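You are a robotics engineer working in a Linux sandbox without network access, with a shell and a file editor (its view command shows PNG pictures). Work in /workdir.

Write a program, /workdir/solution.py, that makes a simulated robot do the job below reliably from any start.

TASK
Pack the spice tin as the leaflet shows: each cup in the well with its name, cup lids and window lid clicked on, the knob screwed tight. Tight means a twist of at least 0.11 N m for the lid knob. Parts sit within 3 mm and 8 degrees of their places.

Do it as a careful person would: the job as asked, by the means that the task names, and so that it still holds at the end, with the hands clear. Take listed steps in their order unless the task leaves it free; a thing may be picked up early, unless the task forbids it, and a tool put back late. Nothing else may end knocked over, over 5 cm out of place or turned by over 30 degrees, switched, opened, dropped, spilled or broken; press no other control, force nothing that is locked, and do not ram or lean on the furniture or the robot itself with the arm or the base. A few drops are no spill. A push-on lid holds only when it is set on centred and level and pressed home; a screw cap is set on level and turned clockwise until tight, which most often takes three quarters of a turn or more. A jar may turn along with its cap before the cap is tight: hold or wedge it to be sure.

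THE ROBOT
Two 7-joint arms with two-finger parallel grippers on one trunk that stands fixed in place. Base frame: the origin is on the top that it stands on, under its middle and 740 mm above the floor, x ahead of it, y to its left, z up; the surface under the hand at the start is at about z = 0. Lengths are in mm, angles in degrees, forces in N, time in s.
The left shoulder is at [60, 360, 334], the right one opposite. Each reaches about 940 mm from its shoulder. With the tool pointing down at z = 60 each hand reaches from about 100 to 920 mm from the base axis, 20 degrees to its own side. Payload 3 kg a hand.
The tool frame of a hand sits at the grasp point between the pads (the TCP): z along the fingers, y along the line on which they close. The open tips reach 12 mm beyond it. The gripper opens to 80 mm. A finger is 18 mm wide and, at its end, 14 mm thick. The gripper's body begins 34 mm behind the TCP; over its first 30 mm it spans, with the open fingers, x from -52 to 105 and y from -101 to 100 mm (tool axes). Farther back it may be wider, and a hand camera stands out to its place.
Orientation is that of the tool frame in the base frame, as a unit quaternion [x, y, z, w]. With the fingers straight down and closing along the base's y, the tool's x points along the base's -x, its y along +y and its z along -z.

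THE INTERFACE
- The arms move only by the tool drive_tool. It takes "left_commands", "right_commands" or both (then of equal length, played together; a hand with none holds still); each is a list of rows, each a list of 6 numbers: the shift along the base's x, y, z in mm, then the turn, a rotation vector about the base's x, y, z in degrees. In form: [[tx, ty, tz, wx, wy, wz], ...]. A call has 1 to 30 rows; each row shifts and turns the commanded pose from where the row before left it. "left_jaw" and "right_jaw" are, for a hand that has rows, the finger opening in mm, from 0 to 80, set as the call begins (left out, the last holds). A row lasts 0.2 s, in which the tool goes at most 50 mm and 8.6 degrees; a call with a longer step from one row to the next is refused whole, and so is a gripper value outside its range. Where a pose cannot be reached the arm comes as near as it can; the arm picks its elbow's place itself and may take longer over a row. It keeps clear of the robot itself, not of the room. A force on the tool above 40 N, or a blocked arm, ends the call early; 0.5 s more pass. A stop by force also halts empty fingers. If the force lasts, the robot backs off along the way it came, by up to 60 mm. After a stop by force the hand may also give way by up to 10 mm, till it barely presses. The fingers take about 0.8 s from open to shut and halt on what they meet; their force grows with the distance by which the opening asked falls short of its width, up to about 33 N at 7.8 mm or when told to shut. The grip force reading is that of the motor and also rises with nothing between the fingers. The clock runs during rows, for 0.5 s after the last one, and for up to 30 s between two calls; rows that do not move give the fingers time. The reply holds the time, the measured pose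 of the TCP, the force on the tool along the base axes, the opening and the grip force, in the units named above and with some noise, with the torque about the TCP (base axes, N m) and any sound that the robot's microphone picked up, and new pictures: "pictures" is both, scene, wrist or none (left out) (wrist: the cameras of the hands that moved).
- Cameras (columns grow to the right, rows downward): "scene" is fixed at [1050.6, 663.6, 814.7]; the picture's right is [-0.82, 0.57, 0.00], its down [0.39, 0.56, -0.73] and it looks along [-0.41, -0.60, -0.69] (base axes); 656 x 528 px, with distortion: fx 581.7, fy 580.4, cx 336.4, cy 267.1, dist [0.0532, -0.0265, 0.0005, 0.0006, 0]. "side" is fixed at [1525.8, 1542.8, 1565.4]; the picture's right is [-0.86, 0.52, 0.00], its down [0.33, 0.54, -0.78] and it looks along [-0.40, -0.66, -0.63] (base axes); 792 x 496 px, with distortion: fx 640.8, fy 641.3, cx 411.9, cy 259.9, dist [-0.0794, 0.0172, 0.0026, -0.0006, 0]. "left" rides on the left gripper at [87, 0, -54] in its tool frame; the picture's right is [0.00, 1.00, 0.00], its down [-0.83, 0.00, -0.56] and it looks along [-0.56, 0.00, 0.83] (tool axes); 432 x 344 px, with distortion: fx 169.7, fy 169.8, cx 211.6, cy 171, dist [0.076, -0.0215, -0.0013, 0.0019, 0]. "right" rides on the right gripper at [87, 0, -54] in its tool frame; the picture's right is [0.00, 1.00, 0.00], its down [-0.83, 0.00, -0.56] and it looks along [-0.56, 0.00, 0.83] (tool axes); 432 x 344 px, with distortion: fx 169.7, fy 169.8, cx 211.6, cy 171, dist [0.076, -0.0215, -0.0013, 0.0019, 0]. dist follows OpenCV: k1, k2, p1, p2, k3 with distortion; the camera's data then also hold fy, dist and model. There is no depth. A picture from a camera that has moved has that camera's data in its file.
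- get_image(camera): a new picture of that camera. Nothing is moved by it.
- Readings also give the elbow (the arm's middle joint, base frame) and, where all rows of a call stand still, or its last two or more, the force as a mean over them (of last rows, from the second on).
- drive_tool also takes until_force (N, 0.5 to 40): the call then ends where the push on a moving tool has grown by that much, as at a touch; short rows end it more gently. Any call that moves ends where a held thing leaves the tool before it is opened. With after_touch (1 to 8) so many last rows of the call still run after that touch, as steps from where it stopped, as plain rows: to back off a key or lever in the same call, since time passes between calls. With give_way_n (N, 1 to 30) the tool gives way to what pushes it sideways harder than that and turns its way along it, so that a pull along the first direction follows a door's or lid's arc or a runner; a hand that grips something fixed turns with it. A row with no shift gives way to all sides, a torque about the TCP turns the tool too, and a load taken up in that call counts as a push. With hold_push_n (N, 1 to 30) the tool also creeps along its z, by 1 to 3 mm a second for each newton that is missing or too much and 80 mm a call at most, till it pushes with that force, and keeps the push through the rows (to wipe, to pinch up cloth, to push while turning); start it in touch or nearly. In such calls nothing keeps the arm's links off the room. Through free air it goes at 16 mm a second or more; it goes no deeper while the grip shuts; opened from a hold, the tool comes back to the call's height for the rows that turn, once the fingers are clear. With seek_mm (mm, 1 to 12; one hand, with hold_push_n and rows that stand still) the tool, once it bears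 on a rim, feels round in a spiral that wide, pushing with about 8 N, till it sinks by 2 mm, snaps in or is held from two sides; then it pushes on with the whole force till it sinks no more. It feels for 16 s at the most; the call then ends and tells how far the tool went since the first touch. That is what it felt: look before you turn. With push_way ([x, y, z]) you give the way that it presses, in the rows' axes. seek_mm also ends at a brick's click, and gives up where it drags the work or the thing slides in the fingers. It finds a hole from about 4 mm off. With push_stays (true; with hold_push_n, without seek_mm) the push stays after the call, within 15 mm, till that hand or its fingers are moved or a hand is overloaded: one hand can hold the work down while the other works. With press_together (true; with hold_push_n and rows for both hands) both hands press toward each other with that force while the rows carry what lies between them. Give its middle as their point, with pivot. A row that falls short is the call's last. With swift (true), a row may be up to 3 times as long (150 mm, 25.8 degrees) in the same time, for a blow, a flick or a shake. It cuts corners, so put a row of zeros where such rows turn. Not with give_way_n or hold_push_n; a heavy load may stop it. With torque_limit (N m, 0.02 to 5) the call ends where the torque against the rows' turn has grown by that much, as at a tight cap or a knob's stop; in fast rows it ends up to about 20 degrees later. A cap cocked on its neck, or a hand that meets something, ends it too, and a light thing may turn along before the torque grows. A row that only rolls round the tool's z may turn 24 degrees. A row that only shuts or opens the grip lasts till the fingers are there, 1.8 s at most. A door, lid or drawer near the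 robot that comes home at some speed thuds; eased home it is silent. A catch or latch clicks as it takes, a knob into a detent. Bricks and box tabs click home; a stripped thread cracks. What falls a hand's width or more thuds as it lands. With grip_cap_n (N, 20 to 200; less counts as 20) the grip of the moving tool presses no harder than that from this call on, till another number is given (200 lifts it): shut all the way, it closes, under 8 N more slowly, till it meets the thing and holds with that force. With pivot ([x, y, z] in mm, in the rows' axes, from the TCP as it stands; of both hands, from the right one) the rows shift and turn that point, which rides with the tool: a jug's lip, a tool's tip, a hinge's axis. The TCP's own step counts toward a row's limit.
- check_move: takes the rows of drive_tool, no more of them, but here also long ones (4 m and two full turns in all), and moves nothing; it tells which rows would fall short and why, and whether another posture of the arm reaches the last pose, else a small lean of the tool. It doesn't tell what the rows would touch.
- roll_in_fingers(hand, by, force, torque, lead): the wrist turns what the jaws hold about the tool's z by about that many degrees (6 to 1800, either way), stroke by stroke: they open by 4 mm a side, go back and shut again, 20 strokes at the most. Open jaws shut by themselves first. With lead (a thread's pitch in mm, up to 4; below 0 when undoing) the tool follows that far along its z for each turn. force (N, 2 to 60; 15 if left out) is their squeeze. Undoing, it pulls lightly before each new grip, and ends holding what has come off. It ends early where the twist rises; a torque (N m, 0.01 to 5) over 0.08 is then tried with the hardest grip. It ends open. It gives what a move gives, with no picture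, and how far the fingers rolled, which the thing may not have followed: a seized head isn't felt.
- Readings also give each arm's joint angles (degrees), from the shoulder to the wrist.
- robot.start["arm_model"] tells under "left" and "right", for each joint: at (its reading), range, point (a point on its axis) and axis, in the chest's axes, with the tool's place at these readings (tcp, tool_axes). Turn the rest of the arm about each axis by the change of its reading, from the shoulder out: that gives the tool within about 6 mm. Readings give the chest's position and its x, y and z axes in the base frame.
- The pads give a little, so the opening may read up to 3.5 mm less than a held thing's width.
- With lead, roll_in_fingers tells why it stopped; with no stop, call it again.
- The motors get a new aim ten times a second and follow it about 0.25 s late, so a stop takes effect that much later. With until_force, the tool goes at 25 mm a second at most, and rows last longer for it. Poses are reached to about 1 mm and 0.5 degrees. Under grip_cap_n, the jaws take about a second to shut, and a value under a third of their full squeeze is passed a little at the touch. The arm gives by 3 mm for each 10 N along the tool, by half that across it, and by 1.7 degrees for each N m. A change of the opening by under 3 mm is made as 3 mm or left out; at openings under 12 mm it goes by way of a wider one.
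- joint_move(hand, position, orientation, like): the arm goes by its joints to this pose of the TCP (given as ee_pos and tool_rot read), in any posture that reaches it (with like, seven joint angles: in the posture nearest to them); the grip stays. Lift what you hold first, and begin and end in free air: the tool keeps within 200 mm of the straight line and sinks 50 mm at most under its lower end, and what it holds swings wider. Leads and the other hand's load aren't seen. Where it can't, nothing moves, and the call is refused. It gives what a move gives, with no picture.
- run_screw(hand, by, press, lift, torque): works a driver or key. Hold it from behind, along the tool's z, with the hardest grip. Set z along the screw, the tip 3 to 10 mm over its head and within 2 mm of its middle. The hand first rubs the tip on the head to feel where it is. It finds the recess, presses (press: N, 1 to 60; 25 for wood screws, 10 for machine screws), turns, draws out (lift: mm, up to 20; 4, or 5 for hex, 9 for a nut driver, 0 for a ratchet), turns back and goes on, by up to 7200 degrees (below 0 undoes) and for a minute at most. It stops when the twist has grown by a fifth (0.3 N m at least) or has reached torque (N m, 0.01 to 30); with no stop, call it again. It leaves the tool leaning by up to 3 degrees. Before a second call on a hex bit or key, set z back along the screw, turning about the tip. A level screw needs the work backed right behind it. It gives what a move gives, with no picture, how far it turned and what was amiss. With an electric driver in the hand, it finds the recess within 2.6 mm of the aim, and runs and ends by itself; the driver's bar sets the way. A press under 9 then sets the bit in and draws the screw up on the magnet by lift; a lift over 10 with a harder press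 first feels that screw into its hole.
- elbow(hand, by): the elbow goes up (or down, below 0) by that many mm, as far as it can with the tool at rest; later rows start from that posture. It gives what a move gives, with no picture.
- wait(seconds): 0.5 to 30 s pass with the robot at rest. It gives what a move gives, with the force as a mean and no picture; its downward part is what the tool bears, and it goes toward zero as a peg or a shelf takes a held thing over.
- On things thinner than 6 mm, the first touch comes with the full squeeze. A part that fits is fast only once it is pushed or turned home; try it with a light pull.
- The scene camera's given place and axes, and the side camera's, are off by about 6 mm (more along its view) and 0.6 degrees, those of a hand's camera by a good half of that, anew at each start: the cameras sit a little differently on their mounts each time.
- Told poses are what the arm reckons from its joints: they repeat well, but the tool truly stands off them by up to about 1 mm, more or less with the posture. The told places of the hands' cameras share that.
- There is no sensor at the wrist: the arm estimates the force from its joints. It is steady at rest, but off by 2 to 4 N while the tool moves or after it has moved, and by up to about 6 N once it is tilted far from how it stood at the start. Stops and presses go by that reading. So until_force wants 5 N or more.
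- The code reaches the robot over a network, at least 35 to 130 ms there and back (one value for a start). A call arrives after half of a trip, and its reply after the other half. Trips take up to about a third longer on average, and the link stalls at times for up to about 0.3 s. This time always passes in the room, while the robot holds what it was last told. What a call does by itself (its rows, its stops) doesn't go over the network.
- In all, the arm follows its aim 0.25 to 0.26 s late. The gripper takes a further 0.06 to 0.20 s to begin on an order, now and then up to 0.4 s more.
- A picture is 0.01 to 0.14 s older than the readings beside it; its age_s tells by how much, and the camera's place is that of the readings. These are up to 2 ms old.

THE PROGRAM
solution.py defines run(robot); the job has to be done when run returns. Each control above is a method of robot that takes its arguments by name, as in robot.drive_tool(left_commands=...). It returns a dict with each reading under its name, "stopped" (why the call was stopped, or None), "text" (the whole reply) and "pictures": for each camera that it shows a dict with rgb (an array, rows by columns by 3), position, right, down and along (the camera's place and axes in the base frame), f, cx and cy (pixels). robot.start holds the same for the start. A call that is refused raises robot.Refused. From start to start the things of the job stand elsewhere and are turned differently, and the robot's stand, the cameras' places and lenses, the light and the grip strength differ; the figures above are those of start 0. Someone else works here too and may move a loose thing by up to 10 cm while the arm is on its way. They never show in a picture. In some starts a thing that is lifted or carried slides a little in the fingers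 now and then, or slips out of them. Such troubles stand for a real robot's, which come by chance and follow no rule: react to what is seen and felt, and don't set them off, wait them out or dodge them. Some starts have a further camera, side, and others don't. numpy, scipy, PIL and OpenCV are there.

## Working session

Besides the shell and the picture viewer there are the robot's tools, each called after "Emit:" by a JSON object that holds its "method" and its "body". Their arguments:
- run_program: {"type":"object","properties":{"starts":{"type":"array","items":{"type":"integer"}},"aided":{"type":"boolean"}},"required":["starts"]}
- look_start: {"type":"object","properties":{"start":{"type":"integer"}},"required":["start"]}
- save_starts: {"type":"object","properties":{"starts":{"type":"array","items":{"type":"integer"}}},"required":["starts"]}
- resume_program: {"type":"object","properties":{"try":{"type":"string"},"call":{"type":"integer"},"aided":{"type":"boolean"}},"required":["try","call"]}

Start 0 reads:
time: 0.0
left_ee_pos: [497.9, 217.0, 262.2]
left_tool_rot: [0.0, 1.0, 0.0, 0.0]
left_contact_force: [0.0, 0.0, 0.0]
left_torque: [0.0, 0.0, 0.0]
left_opening: 80.0
left_grip_force: 0.0
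left_joint angles: [-7.1, -10.5, 25.0, 140.5, 5.8, 49.2, 13.7]
left_elbow: [79.9, 327.0, 657.9]
right_ee_pos: [491.1, -249.4, 342.3]
right_tool_rot: [0.0, 1.0, 0.0, 0.001]
right_contact_force: [0.0, 0.0, 0.0]
right_torque: [0.0, 0.0, 0.0]
right_opening: 80.0
right_grip_force: 0.1
right_joint angles: [5.2, -18.3, 8.6, 136.6, 3.1, 61.5, 12.0]
right_elbow: [37.2, -349.9, 660.0]
chest position: [0.1, -0.0, 334.1]
chest axes: [[1.0, 0.0, 0.0], [0.0, 1.0, 0.0], [0.0, 0.0, 1.0]]
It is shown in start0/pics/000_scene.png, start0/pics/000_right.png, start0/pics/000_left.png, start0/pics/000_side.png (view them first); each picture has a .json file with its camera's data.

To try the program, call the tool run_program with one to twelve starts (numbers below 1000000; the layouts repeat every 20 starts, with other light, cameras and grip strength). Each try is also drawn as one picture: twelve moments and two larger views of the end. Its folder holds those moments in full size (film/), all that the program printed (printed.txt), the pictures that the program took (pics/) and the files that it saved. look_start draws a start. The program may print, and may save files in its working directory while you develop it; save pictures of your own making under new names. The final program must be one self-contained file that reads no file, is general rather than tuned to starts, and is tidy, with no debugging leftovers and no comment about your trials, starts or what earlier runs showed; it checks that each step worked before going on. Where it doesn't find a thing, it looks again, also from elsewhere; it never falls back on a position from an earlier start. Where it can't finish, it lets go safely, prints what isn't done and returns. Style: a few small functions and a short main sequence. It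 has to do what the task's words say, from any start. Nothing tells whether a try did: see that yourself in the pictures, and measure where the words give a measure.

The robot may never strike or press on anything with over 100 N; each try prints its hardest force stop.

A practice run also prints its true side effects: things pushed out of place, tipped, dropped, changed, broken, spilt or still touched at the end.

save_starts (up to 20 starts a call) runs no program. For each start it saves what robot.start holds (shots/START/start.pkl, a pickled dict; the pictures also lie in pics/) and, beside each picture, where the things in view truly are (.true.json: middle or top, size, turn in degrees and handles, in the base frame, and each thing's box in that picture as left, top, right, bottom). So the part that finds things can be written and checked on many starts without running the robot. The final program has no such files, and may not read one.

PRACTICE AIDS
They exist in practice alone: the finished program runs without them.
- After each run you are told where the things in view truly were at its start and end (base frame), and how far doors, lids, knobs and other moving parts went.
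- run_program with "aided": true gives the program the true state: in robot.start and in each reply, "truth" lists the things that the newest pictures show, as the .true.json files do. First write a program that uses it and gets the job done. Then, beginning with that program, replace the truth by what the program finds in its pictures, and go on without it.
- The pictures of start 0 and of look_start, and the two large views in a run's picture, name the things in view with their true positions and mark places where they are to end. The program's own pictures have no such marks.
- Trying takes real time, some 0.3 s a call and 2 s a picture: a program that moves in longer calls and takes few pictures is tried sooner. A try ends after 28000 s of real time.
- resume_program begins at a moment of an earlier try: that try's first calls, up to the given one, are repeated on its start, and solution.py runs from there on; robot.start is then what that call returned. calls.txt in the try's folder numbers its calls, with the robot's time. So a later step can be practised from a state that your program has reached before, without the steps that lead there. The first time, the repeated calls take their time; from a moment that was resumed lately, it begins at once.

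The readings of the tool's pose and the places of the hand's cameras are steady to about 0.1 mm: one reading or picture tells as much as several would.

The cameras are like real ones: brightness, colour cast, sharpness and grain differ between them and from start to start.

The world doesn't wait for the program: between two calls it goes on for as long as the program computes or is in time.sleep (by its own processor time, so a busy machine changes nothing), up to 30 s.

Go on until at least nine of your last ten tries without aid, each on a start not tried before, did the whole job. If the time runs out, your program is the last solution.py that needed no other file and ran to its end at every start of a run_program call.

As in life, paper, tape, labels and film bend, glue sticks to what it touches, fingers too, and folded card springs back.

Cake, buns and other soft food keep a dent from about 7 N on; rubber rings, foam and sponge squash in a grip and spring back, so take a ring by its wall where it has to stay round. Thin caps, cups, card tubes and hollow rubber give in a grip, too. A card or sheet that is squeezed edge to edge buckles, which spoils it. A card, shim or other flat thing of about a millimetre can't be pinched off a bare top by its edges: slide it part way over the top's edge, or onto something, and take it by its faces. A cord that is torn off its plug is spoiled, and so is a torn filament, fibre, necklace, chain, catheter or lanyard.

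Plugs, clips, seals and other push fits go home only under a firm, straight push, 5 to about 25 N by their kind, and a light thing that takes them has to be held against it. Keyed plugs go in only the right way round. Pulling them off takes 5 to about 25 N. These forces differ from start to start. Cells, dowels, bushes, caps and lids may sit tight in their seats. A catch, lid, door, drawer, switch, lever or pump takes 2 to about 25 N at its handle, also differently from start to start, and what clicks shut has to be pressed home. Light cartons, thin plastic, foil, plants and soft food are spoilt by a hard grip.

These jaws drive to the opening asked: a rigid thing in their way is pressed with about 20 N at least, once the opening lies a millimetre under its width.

```bash
cd /workdir; ls -laR . | head -60; nproc; free -g; python3 -c "import cv2, scipy, numpy; print(cv2.__version__, scipy.__version__, numpy.__version__)"
```

```text
.:
total 16
drwxr-xr-x  4 agent agent 4096 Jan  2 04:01 .
drwxr-xr-x 22 root  root  4096 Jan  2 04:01 ..
drwxr-xr-x  2 agent agent 4096 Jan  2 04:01 pics
drwxr-xr-x  3 agent agent 4096 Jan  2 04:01 start0

./pics:
total 8
drwxr-xr-x 2 agent agent 4096 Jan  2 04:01 .
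drwxr-xr-x 4 agent agent 4096 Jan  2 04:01 ..

./start0:
total 12
drwxr-xr-x 3 agent agent 4096 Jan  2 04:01 .
drwxr-xr-x 4 agent agent 4096 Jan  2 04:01 ..
drwxr-xr-x 2 agent agent 4096 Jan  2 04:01 pics

./start0/pics:
total 1488
drwxr-xr-x 2 agent agent   4096 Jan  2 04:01 .
drwxr-xr-x 3 agent agent   4096 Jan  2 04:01 ..
-rw-r--r-- 1 agent agent    271 Jan  1  1970 000_left.json
-rw-r--r-- 1 agent agent 207403 Jan  1  1970 000_left.png
-rw-r--r-- 1 agent agent    272 Jan  1  1970 000_right.json
-rw-r--r-- 1 agent agent 236073 Jan  1  1970 000_right.png
-rw-r--r-- 1 agent agent    269 Jan  1  1970 000_scene.json
-rw-r--r-- 1 agent agent 443690 Jan  1  1970 000_scene.png
-rw-r--r-- 1 agent agent    277 Jan  1  1970 000_side.json
-rw-r--r-- 1 agent agent 605348 Jan  1  1970 000_side.png
2
               total        used        free      shared  buff/cache   available
Mem:               3           0           3           0           0           3
Swap:              0           0           0
4.12.0 1.16.1 2.3.5
```

View /workdir/start0/pics/000_scene.png

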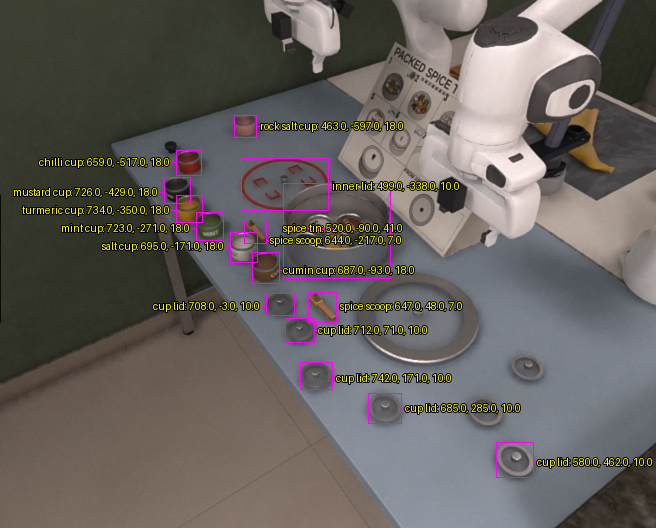

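View /workdir/start0/pics/000_right.png

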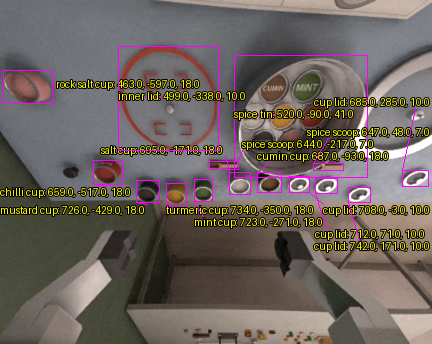

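View /workdir/start0/pics/000_left.png

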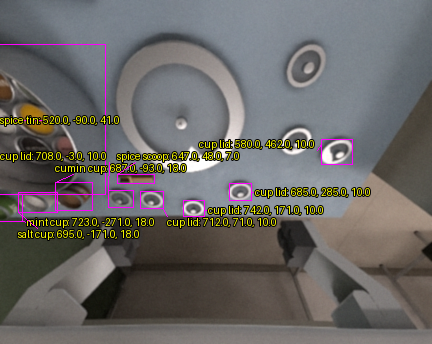

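View /workdir/start0/pics/000_side.png

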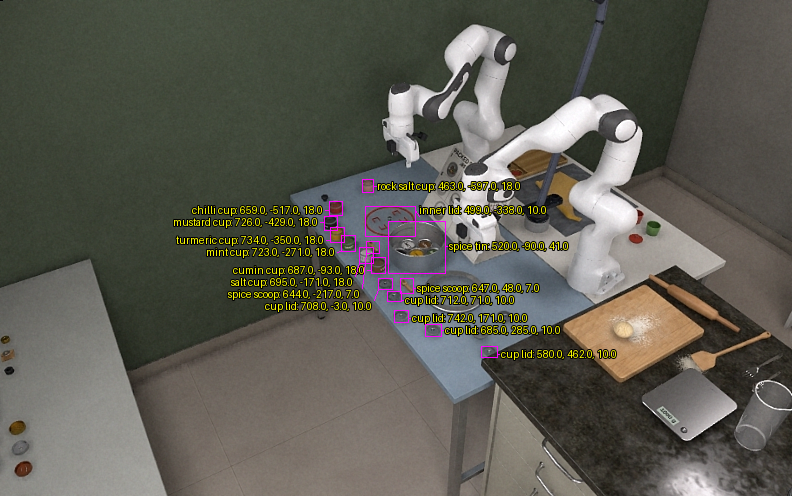

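Emit:
{"method": "save_starts", "body": {"starts": [0,1,2,3,4,5,6,7,8,9,10,11,12,13,14,15,16,17,18,19]}}

```text
shots/0: start.pkl, pics/000_scene.true.json, pics/000_right.true.json, pics/000_left.true.json, pics/000_side.true.json
shots/1: start.pkl, pics/000_scene.true.json, pics/000_right.true.json, pics/000_left.true.json, pics/000_side.true.json
shots/2: start.pkl, pics/000_scene.true.json, pics/000_right.true.json, pics/000_left.true.json, pics/000_side.true.json
shots/3: start.pkl, pics/000_scene.true.json, pics/000_right.true.json, pics/000_left.true.json, pics/000_side.true.json
shots/4: start.pkl, pics/000_scene.true.json, pics/000_right.true.json, pics/000_left.true.json, pics/000_side.true.json
shots/5: start.pkl, pics/000_scene.true.json, pics/000_right.true.json, pics/000_left.true.json, pics/000_side.true.json
shots/6: start.pkl, pics/000_scene.true.json, pics/000_right.true.json, pics/000_left.true.json, pics/000_side.true.json
shots/7: start.pkl, pics/000_scene.true.json, pics/000_right.true.json, pics/000_left.true.json, pics/000_side.true.json
shots/8: start.pkl, pics/000_scene.true.json, pics/000_right.true.json, pics/000_left.true.json, pics/000_side.true.json
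shots/9: start.pkl, pics/000_scene.true.json, pics/000_right.true.json, pics/000_left.true.json, pics/000_side.true.json
shots/10: start.pkl, pics/000_scene.true.json, pics/000_right.true.json, pics/000_left.true.json, pics/000_side.true.json
shots/11: start.pkl, pics/000_scene.true.json, pics/000_right.true.json, pics/000_left.true.json, pics/000_side.true.json
shots/12: start.pkl, pics/000_scene.true.json, pics/000_right.true.json, pics/000_left.true.json, pics/000_side.true.json
shots/13: start.pkl, pics/000_scene.true.json, pics/000_right.true.json, pics/000_left.true.json, pics/000_side.true.json
shots/14: start.pkl, pics/000_scene.true.json, pics/000_right.true.json, pics/000_left.true.json, pics/000_side.true.json
shots/15: start.pkl, pics/000_scene.true.json, pics/000_right.true.json, pics/000_left.true.json, pics/000_side.true.json
shots/16: start.pkl, pics/000_scene.true.json, pics/000_right.true.json, pics/000_left.true.json, pics/000_side.true.json
shots/17: start.pkl, pics/000_scene.true.json, pics/000_right.true.json, pics/000_left.true.json, pics/000_side.true.json
shots/18: start.pkl, pics/000_scene.true.json, pics/000_right.true.json, pics/000_left.true.json, pics/000_side.true.json
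shots/19: start.pkl, pics/000_scene.true.json, pics/000_right.true.json, pics/000_left.true.json, pics/000_side.true.json
```

```bash
cd /workdir; cat start0/pics/*.json; ls -R shots | head -40
```

```text
{"position": [412.7, 217.2, 315.2], "right": [-0.0011, 1.0, -0.0003], "down": [0.8274, 0.0011, 0.5616], "along": [0.5616, 0.0003, -0.8274], "f": 169.7, "cx": 211.6, "cy": 171.0, "fy": 169.8, "dist": [0.076, -0.0215, -0.0013, 0.0019, 0], "model": "radial", "age_s": 0.047}{"position": [403.6, -249.3, 395.3], "right": [-0.0006, 1.0, -0.0007], "down": [0.8269, 0.001, 0.5624], "along": [0.5624, -0.0002, -0.8269], "f": 169.7, "cx": 211.6, "cy": 171.0, "fy": 169.8, "dist": [0.076, -0.0215, -0.0013, 0.0019, 0], "model": "radial", "age_s": 0.033}{"position": [1050.6, 663.6, 814.7], "right": [-0.8241, 0.5664, 0.0], "down": [0.3883, 0.565, -0.728], "along": [-0.4124, -0.6, -0.6855], "f": 581.7, "cx": 336.4, "cy": 267.1, "fy": 580.4, "dist": [0.0532, -0.0265, 0.0005, 0.0006, 0], "model": "radial", "age_s": 0.025}{"position": [1525.8, 1542.8, 1565.4], "right": [-0.8553, 0.5181, 0.0], "down": [0.3273, 0.5403, -0.7752], "along": [-0.4017, -0.6631, -0.6317], "f": 640.8, "cx": 411.9, "cy": 259.9, "fy": 641.3, "dist": [-0.0794, 0.0172, 0.0026, -0.0006, 0], "model": "radial", "age_s": 0.048}shots:
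0
1
10
11
12
13
14
15
16
17
18
19
2
3
4
5
6
7
8
9

shots/0:
pics
start.pkl

shots/0/pics:
000_left.json
000_left.png
000_left.true.json
000_right.json
000_right.png
000_right.true.json
000_scene.json
000_scene.png
000_scene.true.json
000_side.json
000_side.png
000_side.true.json
```

```bash
cd /workdir; for c in scene right left side; do cat shots/0/pics/000_$c.true.json; echo; echo; done; python3 -c "
import pickle
s=pickle.load(open('shots/0/start.pkl','rb'))
for k,v in s.items():
    if k=='pictures':
        for c,p in v.items(): print(c,{a:(b if a!='rgb' else b.shape) for a,b in p.items()})
    else: print(k,v)
"
```

```text
{"time_s": 0.0, "things": [{"name": "spice tin", "centre": [520.0, -90.0, 41.0], "size": [214.0, 214.0, 82.0], "yaw": 90.0, "tilt": 0, "foot_top_z": [0.0, 82.0], "box": [283, 183, 390, 278]}, {"name": "turmeric cup", "centre": [734.0, -350.0, 18.0], "size": [52.0, 52.0, 36.0], "yaw": -11.0, "tilt": 0, "foot_top_z": [0.0, 36.0], "box": [176, 195, 202, 222]}, {"name": "chilli cup", "centre": [659.0, -517.0, 18.0], "size": [52.0, 52.0, 36.0], "yaw": -80.0, "tilt": 0, "foot_top_z": [0.0, 36.0], "box": [176, 150, 201, 175]}, {"name": "mint cup", "centre": [723.0, -271.0, 18.0], "size": [52.0, 52.0, 36.0], "yaw": 160.0, "tilt": 0, "foot_top_z": [0.0, 36.0], "box": [196, 212, 223, 240]}, {"name": "cumin cup", "centre": [687.0, -93.0, 18.0], "size": [52.0, 52.0, 36.0], "yaw": -142.0, "tilt": 0, "foot_top_z": [0.0, 36.0], "box": [252, 252, 279, 283]}, {"name": "salt cup", "centre": [695.0, -171.0, 18.0], "size": [52.0, 52.0, 36.0], "yaw": 90.0, "tilt": 0, "foot_top_z": [0.0, 36.0], "box": [230, 232, 257, 262]}, {"name": "mustard cup", "centre": [726.0, -429.0, 18.0], "size": [52.0, 52.0, 36.0], "yaw": 89.0, "tilt": 0, "foot_top_z": [0.0, 36.0], "box":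 [164, 177, 190, 203]}, {"name": "rock salt cup", "centre": [463.0, -597.0, 18.0], "size": [52.0, 52.0, 36.0], "yaw": -69.0, "tilt": 0, "foot_top_z": [0.0, 36.0], "box": [234, 115, 256, 137]}, {"name": "inner lid", "centre": [499.0, -338.0, 10.0], "size": [206.0, 206.0, 19.0], "yaw": 90.0, "tilt": 0, "foot_top_z": [0.0, 19.0], "box": [241, 158, 328, 210]}, {"name": "spice scoop", "centre": [644.0, -217.0, 7.0], "size": [76.0, 18.0, 13.0], "yaw": 90.0, "tilt": 0, "foot_top_z": [0.0, 13.0], "box": [244, 219, 266, 243]}, {"name": "spice scoop", "centre": [647.0, 48.0, 7.0], "size": [76.0, 18.0, 13.0], "yaw": 91.0, "tilt": 0, "foot_top_z": [0.0, 13.0], "box": [308, 292, 336, 322]}, {"name": "cup lid", "centre": [708.0, -3.0, 10.0], "size": [52.0, 52.0, 20.0], "yaw": 90.0, "tilt": 0, "foot_top_z": [0.0, 20.0], "box": [266, 293, 294, 315]}, {"name": "cup lid", "centre": [712.0, 71.0, 10.0], "size": [52.0, 52.0, 20.0], "yaw": 93.0, "tilt": 0, "foot_top_z": [0.0, 20.0], "box": [285, 318, 314, 342]}, {"name": "cup lid", "centre": [742.0, 171.0, 10.0], "size": [52.0, 52.0, 20.0], "yaw": -64.0, "tilt": 0, "foot_top_z": [0.0, 20.0], "box": [300, 362, 332, 389]}, {"name": "cup lid", "centre": [685.0, 285.0, 10.0], "size": [52.0, 52.0, 20.0], "yaw": 27.0, "tilt": 0, "foot_top_z": [0.0, 20.0], "box": [368, 393, 401, 423]}, {"name": "cup lid", "centre": [580.0, 462.0, 10.0], "size": [52.0, 52.0, 20.0], "yaw": -179.0, "tilt": 0, "foot_top_z": [0.0, 20.0], "box": [496, 442, 533, 477]}]}

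{"time_s": 0.0, "things": [{"name": "spice tin", "centre": [520.0, -90.0, 41.0], "size": [214.0, 214.0, 82.0], "yaw": 90.0, "tilt": 0, "foot_top_z": [0.0, 82.0], "box": [234, 55, 367, 177]}, {"name": "turmeric cup", "centre": [734.0, -350.0, 18.0], "size": [52.0, 52.0, 36.0], "yaw": -11.0, "tilt": 0, "foot_top_z": [0.0, 36.0], "box": [166, 183, 186, 204]}, {"name": "chilli cup", "centre": [659.0, -517.0, 18.0], "size": [52.0, 52.0, 36.0], "yaw": -80.0, "tilt": 0, "foot_top_z": [0.0, 36.0], "box": [93, 160, 122, 184]}, {"name": "mint cup", "centre": [723.0, -271.0, 18.0], "size": [52.0, 52.0, 36.0], "yaw": 160.0, "tilt": 0, "foot_top_z": [0.0, 36.0], "box": [194, 179, 212, 201]}, {"name": "cumin cup", "centre": [687.0, -93.0, 18.0], "size": [52.0, 52.0, 36.0], "yaw": -142.0, "tilt": 0, "foot_top_z": [0.0, 36.0], "box": [257, 172, 281, 192]}, {"name": "salt cup", "centre": [695.0, -171.0, 18.0], "size": [52.0, 52.0, 36.0], "yaw": 90.0, "tilt": 0, "foot_top_z": [0.0, 36.0], "box": [229, 172, 250, 194]}, {"name": "mustard cup", "centre": [726.0, -429.0, 18.0], "size": [52.0, 52.0, 36.0], "yaw": 89.0, "tilt": 0, "foot_top_z": [0.0, 36.0], "box": [136, 180, 159, 202]}, {"name": "rock salt cup", "centre": [463.0, -597.0, 18.0], "size": [52.0, 52.0, 36.0], "yaw": -69.0, "tilt": 0, "foot_top_z": [0.0, 36.0], "box": [3, 70, 52, 103]}, {"name": "inner lid", "centre": [499.0, -338.0, 10.0], "size": [206.0, 206.0, 19.0], "yaw": 90.0, "tilt": 0, "foot_top_z": [0.0, 19.0], "box": [118, 46, 218, 150]}, {"name": "spice scoop", "centre": [644.0, -217.0, 7.0], "size": [76.0, 18.0, 13.0], "yaw": 90.0, "tilt": 0, "foot_top_z": [0.0, 13.0], "box": [209, 161, 238, 169]}, {"name": "spice scoop", "centre": [647.0, 48.0, 7.0], "size": [76.0, 18.0, 13.0], "yaw": 91.0, "tilt": 0, "foot_top_z": [0.0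, 13.0], "box": [313, 163, 343, 170]}, {"name": "cup lid", "centre": [708.0, -3.0, 10.0], "size": [52.0, 52.0, 20.0], "yaw": 90.0, "tilt": 0, "foot_top_z": [0.0, 20.0], "box": [289, 176, 309, 192]}, {"name": "cup lid", "centre": [712.0, 71.0, 10.0], "size": [52.0, 52.0, 20.0], "yaw": 93.0, "tilt": 0, "foot_top_z": [0.0, 20.0], "box": [315, 178, 337, 193]}, {"name": "cup lid", "centre": [742.0, 171.0, 10.0], "size": [52.0, 52.0, 20.0], "yaw": -64.0, "tilt": 0, "foot_top_z": [0.0, 20.0], "box": [348, 187, 370, 202]}, {"name": "cup lid", "centre": [685.0, 285.0, 10.0], "size": [52.0, 52.0, 20.0], "yaw": 27.0, "tilt": 0, "foot_top_z": [0.0, 20.0], "box": [402, 170, 428, 186]}, {"name": "cup lid", "centre": [580.0, 462.0, 10.0], "size": [52.0, 52.0, 20.0], "yaw": -179.0, "tilt": 0, "foot_top_z": [0.0, 20.0]}]}

{"time_s": 0.0, "things": [{"name": "spice tin", "centre": [520.0, -90.0, 41.0], "size": [214.0, 214.0, 82.0], "yaw": 90.0, "tilt": 0, "foot_top_z": [0.0, 82.0], "box": [-11, 44, 105, 194]}, {"name": "turmeric cup", "centre": [734.0, -350.0, 18.0], "size": [52.0, 52.0, 36.0], "yaw": -11.0, "tilt": 0, "foot_top_z": [0.0, 36.0]}, {"name": "chilli cup", "centre": [659.0, -517.0, 18.0], "size": [52.0, 52.0, 36.0], "yaw": -80.0, "tilt": 0, "foot_top_z": [0.0, 36.0]}, {"name": "mint cup", "centre": [723.0, -271.0, 18.0], "size": [52.0, 52.0, 36.0], "yaw": 160.0, "tilt": 0, "foot_top_z": [0.0, 36.0], "box": [-11, 194, 22, 221]}, {"name": "cumin cup", "centre": [687.0, -93.0, 18.0], "size": [52.0, 52.0, 36.0], "yaw": -142.0, "tilt": 0, "foot_top_z": [0.0, 36.0], "box": [55, 182, 92, 210]}, {"name": "salt cup", "centre": [695.0, -171.0, 18.0], "size": [52.0, 52.0, 36.0], "yaw": 90.0, "tilt": 0, "foot_top_z": [0.0, 36.0], "box": [18, 192, 57, 212]}, {"name": "mustard cup", "centre":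 [726.0, -429.0, 18.0], "size": [52.0, 52.0, 36.0], "yaw": 89.0, "tilt": 0, "foot_top_z": [0.0, 36.0]}, {"name": "rock salt cup", "centre": [463.0, -597.0, 18.0], "size": [52.0, 52.0, 36.0], "yaw": -69.0, "tilt": 0, "foot_top_z": [0.0, 36.0]}, {"name": "inner lid", "centre": [499.0, -338.0, 10.0], "size": [206.0, 206.0, 19.0], "yaw": 90.0, "tilt": 0, "foot_top_z": [0.0, 19.0]}, {"name": "spice scoop", "centre": [644.0, -217.0, 7.0], "size": [76.0, 18.0, 13.0], "yaw": 90.0, "tilt": 0, "foot_top_z": [0.0, 13.0]}, {"name": "spice scoop", "centre": [647.0, 48.0, 7.0], "size": [76.0, 18.0, 13.0], "yaw": 91.0, "tilt": 0, "foot_top_z": [0.0, 13.0], "box": [117, 174, 154, 183]}, {"name": "cup lid", "centre": [708.0, -3.0, 10.0], "size": [52.0, 52.0, 20.0], "yaw": 90.0, "tilt": 0, "foot_top_z": [0.0, 20.0], "box": [108, 190, 133, 207]}, {"name": "cup lid", "centre": [712.0, 71.0, 10.0], "size": [52.0, 52.0, 20.0], "yaw": 93.0, "tilt": 0, "foot_top_z": [0.0, 20.0], "box": [140, 191, 163, 208]}, {"name": "cup lid", "centre": [742.0, 171.0, 10.0], "size": [52.0, 52.0, 20.0], "yaw": -64.0, "tilt": 0, "foot_top_z": [0.0, 20.0], "box": [183, 200, 204, 216]}, {"name": "cup lid", "centre": [685.0, 285.0, 10.0], "size": [52.0, 52.0, 20.0], "yaw": 27.0, "tilt": 0, "foot_top_z": [0.0, 20.0], "box": [229, 183, 251, 200]}, {"name": "cup lid", "centre": [580.0, 462.0, 10.0], "size": [52.0, 52.0, 20.0], "yaw": -179.0, "tilt": 0, "foot_top_z": [0.0, 20.0], "box": [321, 139, 352, 164]}]}

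{"time_s": 0.0, "things": [{"name": "spice tin", "centre": [520.0, -90.0, 41.0], "size": [214.0, 214.0, 82.0], "yaw": 90.0, "tilt": 0, "foot_top_z": [0.0, 82.0], "box": [388, 221, 445, 273]}, {"name": "turmeric cup", "centre": [734.0, -350.0, 18.0], "size": [52.0, 52.0, 36.0], "yaw": -11.0, "tilt": 0, "foot_top_z": [0.0, 36.0], "box": [330, 227, 344, 242]}, {"name": "chilli cup", "centre": [659.0, -517.0, 18.0], "size": [52.0, 52.0, 36.0], "yaw": -80.0, "tilt": 0, "foot_top_z": [0.0, 36.0], "box": [329, 201, 342, 215]}, {"name": "mint cup", "centre": [723.0, -271.0, 18.0], "size": [52.0, 52.0, 36.0], "yaw": 160.0, "tilt": 0, "foot_top_z": [0.0, 36.0], "box": [341, 235, 355, 251]}, {"name": "cumin cup", "centre": [687.0, -93.0, 18.0], "size": [52.0, 52.0, 36.0], "yaw": -142.0, "tilt": 0, "foot_top_z": [0.0, 36.0], "box": [371, 257, 385, 273]}, {"name": "salt cup", "centre": [695.0, -171.0, 18.0], "size": [52.0, 52.0, 36.0], "yaw": 90.0, "tilt": 0, "foot_top_z": [0.0, 36.0], "box": [359, 247, 373, 263]}, {"name": "mustard cup", "centre": [726.0, -429.0, 18.0], "size": [52.0, 52.0, 36.0], "yaw": 89.0, "tilt": 0, "foot_top_z": [0.0, 36.0], "box": [324, 216, 337, 230]}, {"name": "rock salt cup", "centre": [463.0, -597.0, 18.0], "size": [52.0, 52.0, 36.0], "yaw": -69.0, "tilt": 0, "foot_top_z": [0.0, 36.0], "box": [362, 179, 373, 192]}, {"name": "inner lid", "centre": [499.0, -338.0, 10.0], "size": [206.0, 206.0, 19.0], "yaw": 90.0, "tilt": 0, "foot_top_z": [0.0, 19.0], "box": [365, 206, 415, 236]}, {"name": "spice scoop", "centre": [644.0, -217.0, 7.0], "size": [76.0, 18.0, 13.0], "yaw": 90.0, "tilt": 0, "foot_top_z": [0.0, 13.0], "box": [366, 241, 379, 253]}, {"name": "spice scoop", "centre": [647.0, 48.0, 7.0], "size": [76.0, 18.0, 13.0], "yaw": 91.0, "tilt": 0, "foot_top_z":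 [0.0, 13.0], "box": [400, 278, 413, 293]}, {"name": "cup lid", "centre": [708.0, -3.0, 10.0], "size": [52.0, 52.0, 20.0], "yaw": 90.0, "tilt": 0, "foot_top_z": [0.0, 20.0], "box": [378, 278, 392, 289]}, {"name": "cup lid", "centre": [712.0, 71.0, 10.0], "size": [52.0, 52.0, 20.0], "yaw": 93.0, "tilt": 0, "foot_top_z": [0.0, 20.0], "box": [387, 291, 401, 301]}, {"name": "cup lid", "centre": [742.0, 171.0, 10.0], "size": [52.0, 52.0, 20.0], "yaw": -64.0, "tilt": 0, "foot_top_z": [0.0, 20.0], "box": [394, 310, 408, 322]}, {"name": "cup lid", "centre": [685.0, 285.0, 10.0], "size": [52.0, 52.0, 20.0], "yaw": 27.0, "tilt": 0, "foot_top_z": [0.0, 20.0], "box": [425, 324, 441, 336]}, {"name": "cup lid", "centre": [580.0, 462.0, 10.0], "size": [52.0, 52.0, 20.0], "yaw": -179.0, "tilt": 0, "foot_top_z": [0.0, 20.0], "box": [481, 346, 497, 357]}]}

stopped None
text time: 0.0
left_ee_pos: [497.9, 217.0, 262.2]
left_tool_rot: [0.0, 1.0, 0.0, 0.0]
left_contact_force: [0.0, 0.0, 0.0]
left_torque: [0.0, 0.0, 0.0]
left_opening: 80.0
left_grip_force: 0.0
left_joint angles: [-7.1, -10.5, 25.0, 140.5, 5.8, 49.2, 13.7]
left_elbow: [79.9, 327.0, 657.9]
right_ee_pos: [491.1, -249.4, 342.3]
right_tool_rot: [0.0, 1.0, 0.0, 0.001]
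right_contact_force: [0.0, 0.0, 0.0]
right_torque: [0.0, 0.0, 0.0]
right_opening: 80.0
right_grip_force: 0.1
right_joint angles: [5.2, -18.3, 8.6, 136.6, 3.1, 61.5, 12.0]
right_elbow: [37.2, -349.9, 660.0]
chest position: [0.1, -0.0, 334.1]
chest axes: [[1.0, 0.0, 0.0], [0.0, 1.0, 0.0], [0.0, 0.0, 1.0]]
time 0.0
left_ee_pos [497.9, 217.0, 262.2]
left_tool_rot [0.0, 1.0, 0.0, 0.0]
left_contact_force [0.0, 0.0, 0.0]
left_torque [0.0, 0.0, 0.0]
left_opening 80.0
left_grip_force 0.0
left_joint angles [-7.1, -10.5, 25.0, 140.5, 5.8, 49.2, 13.7]
left_elbow [79.9, 327.0, 657.9]
right_ee_pos [491.1, -249.4, 342.3]
right_tool_rot [0.0, 1.0, 0.0, 0.001]
right_contact_force [0.0, 0.0, 0.0]
right_torque [0.0, 0.0, 0.0]
right_opening 80.0
right_grip_force 0.1
right_joint angles [5.2, -18.3, 8.6, 136.6, 3.1, 61.5, 12.0]
right_elbow [37.2, -349.9, 660.0]
chest position [0.1, -0.0, 334.1]
chest axes [[1.0, 0.0, 0.0], [0.0, 1.0, 0.0], [0.0, 0.0, 1.0]]
scene {'position': array([1050.6,  663.6,  814.7]), 'right': array([-0.8241,  0.5664,  0.    ]), 'down': array([ 0.3883,  0.565 , -0.728 ]), 'along': array([-0.4124, -0.6   , -0.6855]), 'f': 581.7, 'cx': 336.4, 'cy': 267.1, 'fy': 580.4, 'dist': array([ 0.0532, -0.0265,  0.0005,  0.0006,  0.    ]), 'model': 'radial', 'age_s': 0.025, 'rgb': (528, 656, 3)}
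right {'position': array([ 403.6, -249.3,  395.3]), 'right': array([-6.e-04,  1.e+00, -7.e-04]), 'down': array([0.8269, 0.001 , 0.5624]), 'along': array([ 5.624e-01, -2.000e-04, -8.269e-01]), 'f': 169.7, 'cx': 211.6, 'cy': 171.0, 'fy': 169.8, 'dist': array([ 0.076 , -0.0215, -0.0013,  0.0019,  0.    ]), 'model': 'radial', 'age_s': 0.033, 'rgb': (344, 432, 3)}
left {'position': array([412.7, 217.2, 315.2]), 'right': array([-1.1e-03,  1.0e+00, -3.0e-04]), 'down': array([0.8274, 0.0011, 0.5616]), 'along': array([ 5.616e-01,  3.000e-04, -8.274e-01]), 'f': 169.7, 'cx': 211.6, 'cy': 171.0, 'fy': 169.8, 'dist': array([ 0.076 , -0.0215, -0.0013,  0.0019,  0.    ]), 'model': 'radial', 'age_s': 0.047, 'rgb': (344, 432, 3)}
side {'position': array([1525.8, 1542.8, 1565.4]), 'right': array([-0.8553,  0.5181,  0.    ]), 'down': array([ 0.3273,  0.5403, -0.7752]), 'along': array([-0.4017, -0.6631, -0.6317]), 'f': 640.8, 'cx': 411.9, 'cy': 259.9, 'fy': 641.3, 'dist': array([-0.0794,  0.0172,  0.0026, -0.0006,  0.    ]), 'model': 'radial', 'age_s': 0.048, 'rgb': (496, 792, 3)}
arm_model {'left': {'at': [-7.07, -10.48, 24.95, 140.52, 5.77, 49.16, 13.74], 'range': [[-164.0, 164.0], [-99.0, 99.0], [-164.0, 164.0], [6.0, 174.0], [-164.0, 164.0], [-33.0, 179.0], [-209.0, 119.0]], 'point': [[60.0, 360.0, 0.0], [60.0, 360.0, 0.0], [3.0, 352.9, 310.8], [80.2, 327.4, 324.4], [412.6, 237.8, 135.3], [412.6, 237.8, 135.3], [498.1, 216.9, 28.3]], 'axis': [[0.0, 0.0, -1.0], [-0.123, 0.9924, 0.0], [0.1805, 0.0224, -0.9833], [0.3002, 0.9508, 0.0767], [-0.7349, 0.1792, 0.6541], [0.2375, 0.9714, 0.0007], [0.0, -0.0007, 1.0]], 'slides': [False, False, False, False, False, False, False], 'tcp': [498.1, 217.0, -71.7], 'tool_axes': [[-1.0, 0.0, 0.0], [0.0, 1.0, 0.0007], [0.0, 0.0007, -1.0]]}, 'right': {'at':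 [5.23, -18.32, 8.58, 136.63, 3.06, 61.47, 11.95], 'range': [[-164.0, 164.0], [-99.0, 99.0], [-164.0, 164.0], [6.0, 174.0], [-164.0, 164.0], [-33.0, 179.0], [-209.0, 119.0]], 'point': [[60.0, -360.0, 0.0], [60.0, -360.0, 0.0], [-38.9, -369.0, 300.0], [37.1, -349.7, 325.7], [404.9, -267.6, 215.0], [404.9, -267.6, 215.0], [491.1, -249.4, 108.1]], 'axis': [[0.0, 0.0, 1.0], [-0.0911, 0.9958, 0.0], [-0.3129, -0.0286, 0.9493], [-0.2311, 0.9718, -0.0469], [0.8601, 0.1815, -0.4767], [-0.2065, 0.9785, 0.0001], [0.001, 0.0003, -1.0]], 'slides': [False, False, False, False, False, False, False], 'tcp': [491.2, -249.4, 8.1], 'tool_axes': [[-1.0, 0.0007, -0.001], [0.0007, 1.0, 0.0003], [0.001, 0.0003, -1.0]]}}
```

```bash
cd /workdir; mkdir -p v; python3 -c "
import cv2
im=cv2.imread('shots/0/pics/000_scene.png')
cv2.imwrite('v/a.png',cv2.resize(im,None,fx=2.4,fy=2.4,interpolation=cv2.INTER_CUBIC))
"
```

```text
(no output)
```

View /workdir/v/a.png

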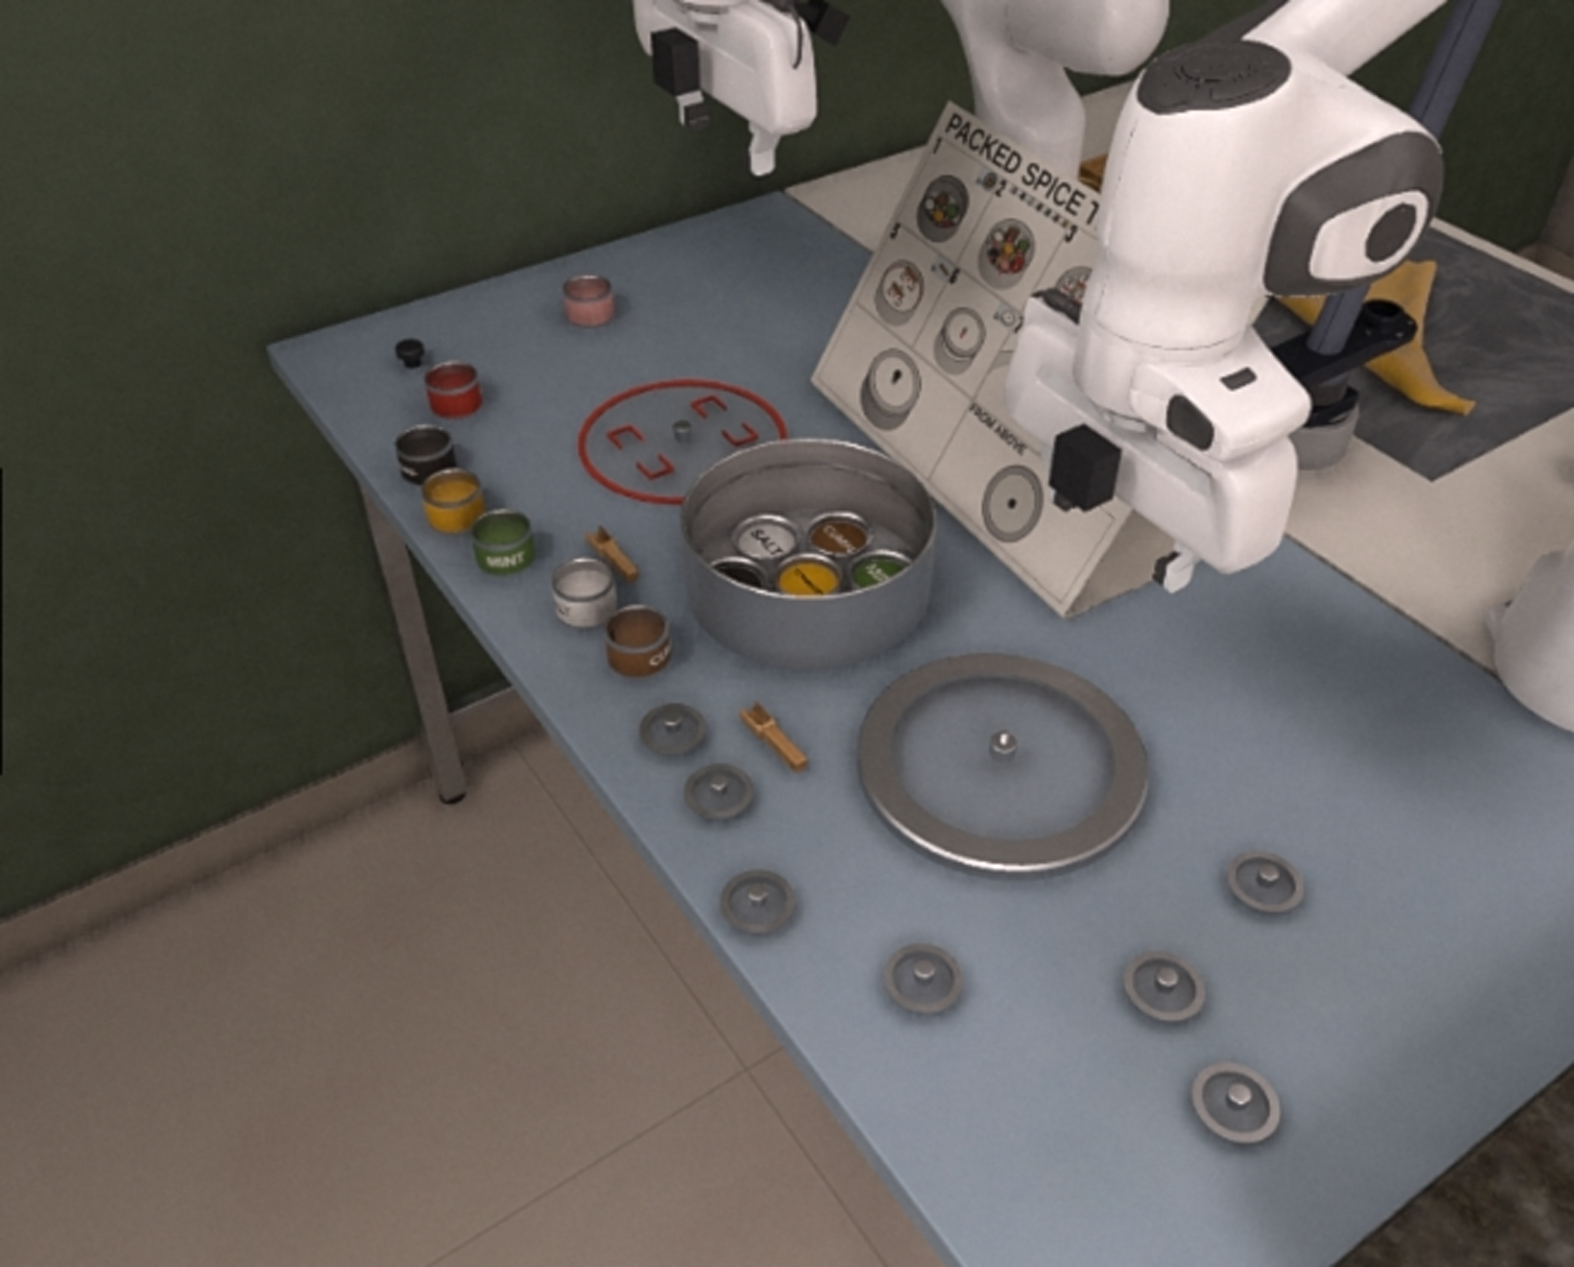

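```bash
cd /workdir; python3 -c "
import cv2,numpy as np
for k in range(0,20,6):
    ims=[cv2.imread(f'shots/{i}/pics/000_scene.png') for i in range(k,min(k+6,20))]
    print([i.shape for i in ims])
    ims=[cv2.resize(i,(656,528)) for i in ims]
    while len(ims)<6: ims.append(ims[0]*0)
    cv2.imwrite(f'v/m{k}.png',np.vstack([np.hstack(ims[:3]),np.hstack(ims[3:])]))
"
```

```text
[(528, 656, 3), (528, 656, 3), (528, 656, 3), (528, 656, 3), (528, 656, 3), (528, 656, 3)]
[(528, 656, 3), (528, 656, 3), (528, 656, 3), (528, 656, 3), (528, 656, 3), (528, 656, 3)]
[(528, 656, 3), (528, 656, 3), (528, 656, 3), (528, 656, 3), (528, 656, 3), (528, 656, 3)]
[(528, 656, 3), (528, 656, 3)]
```

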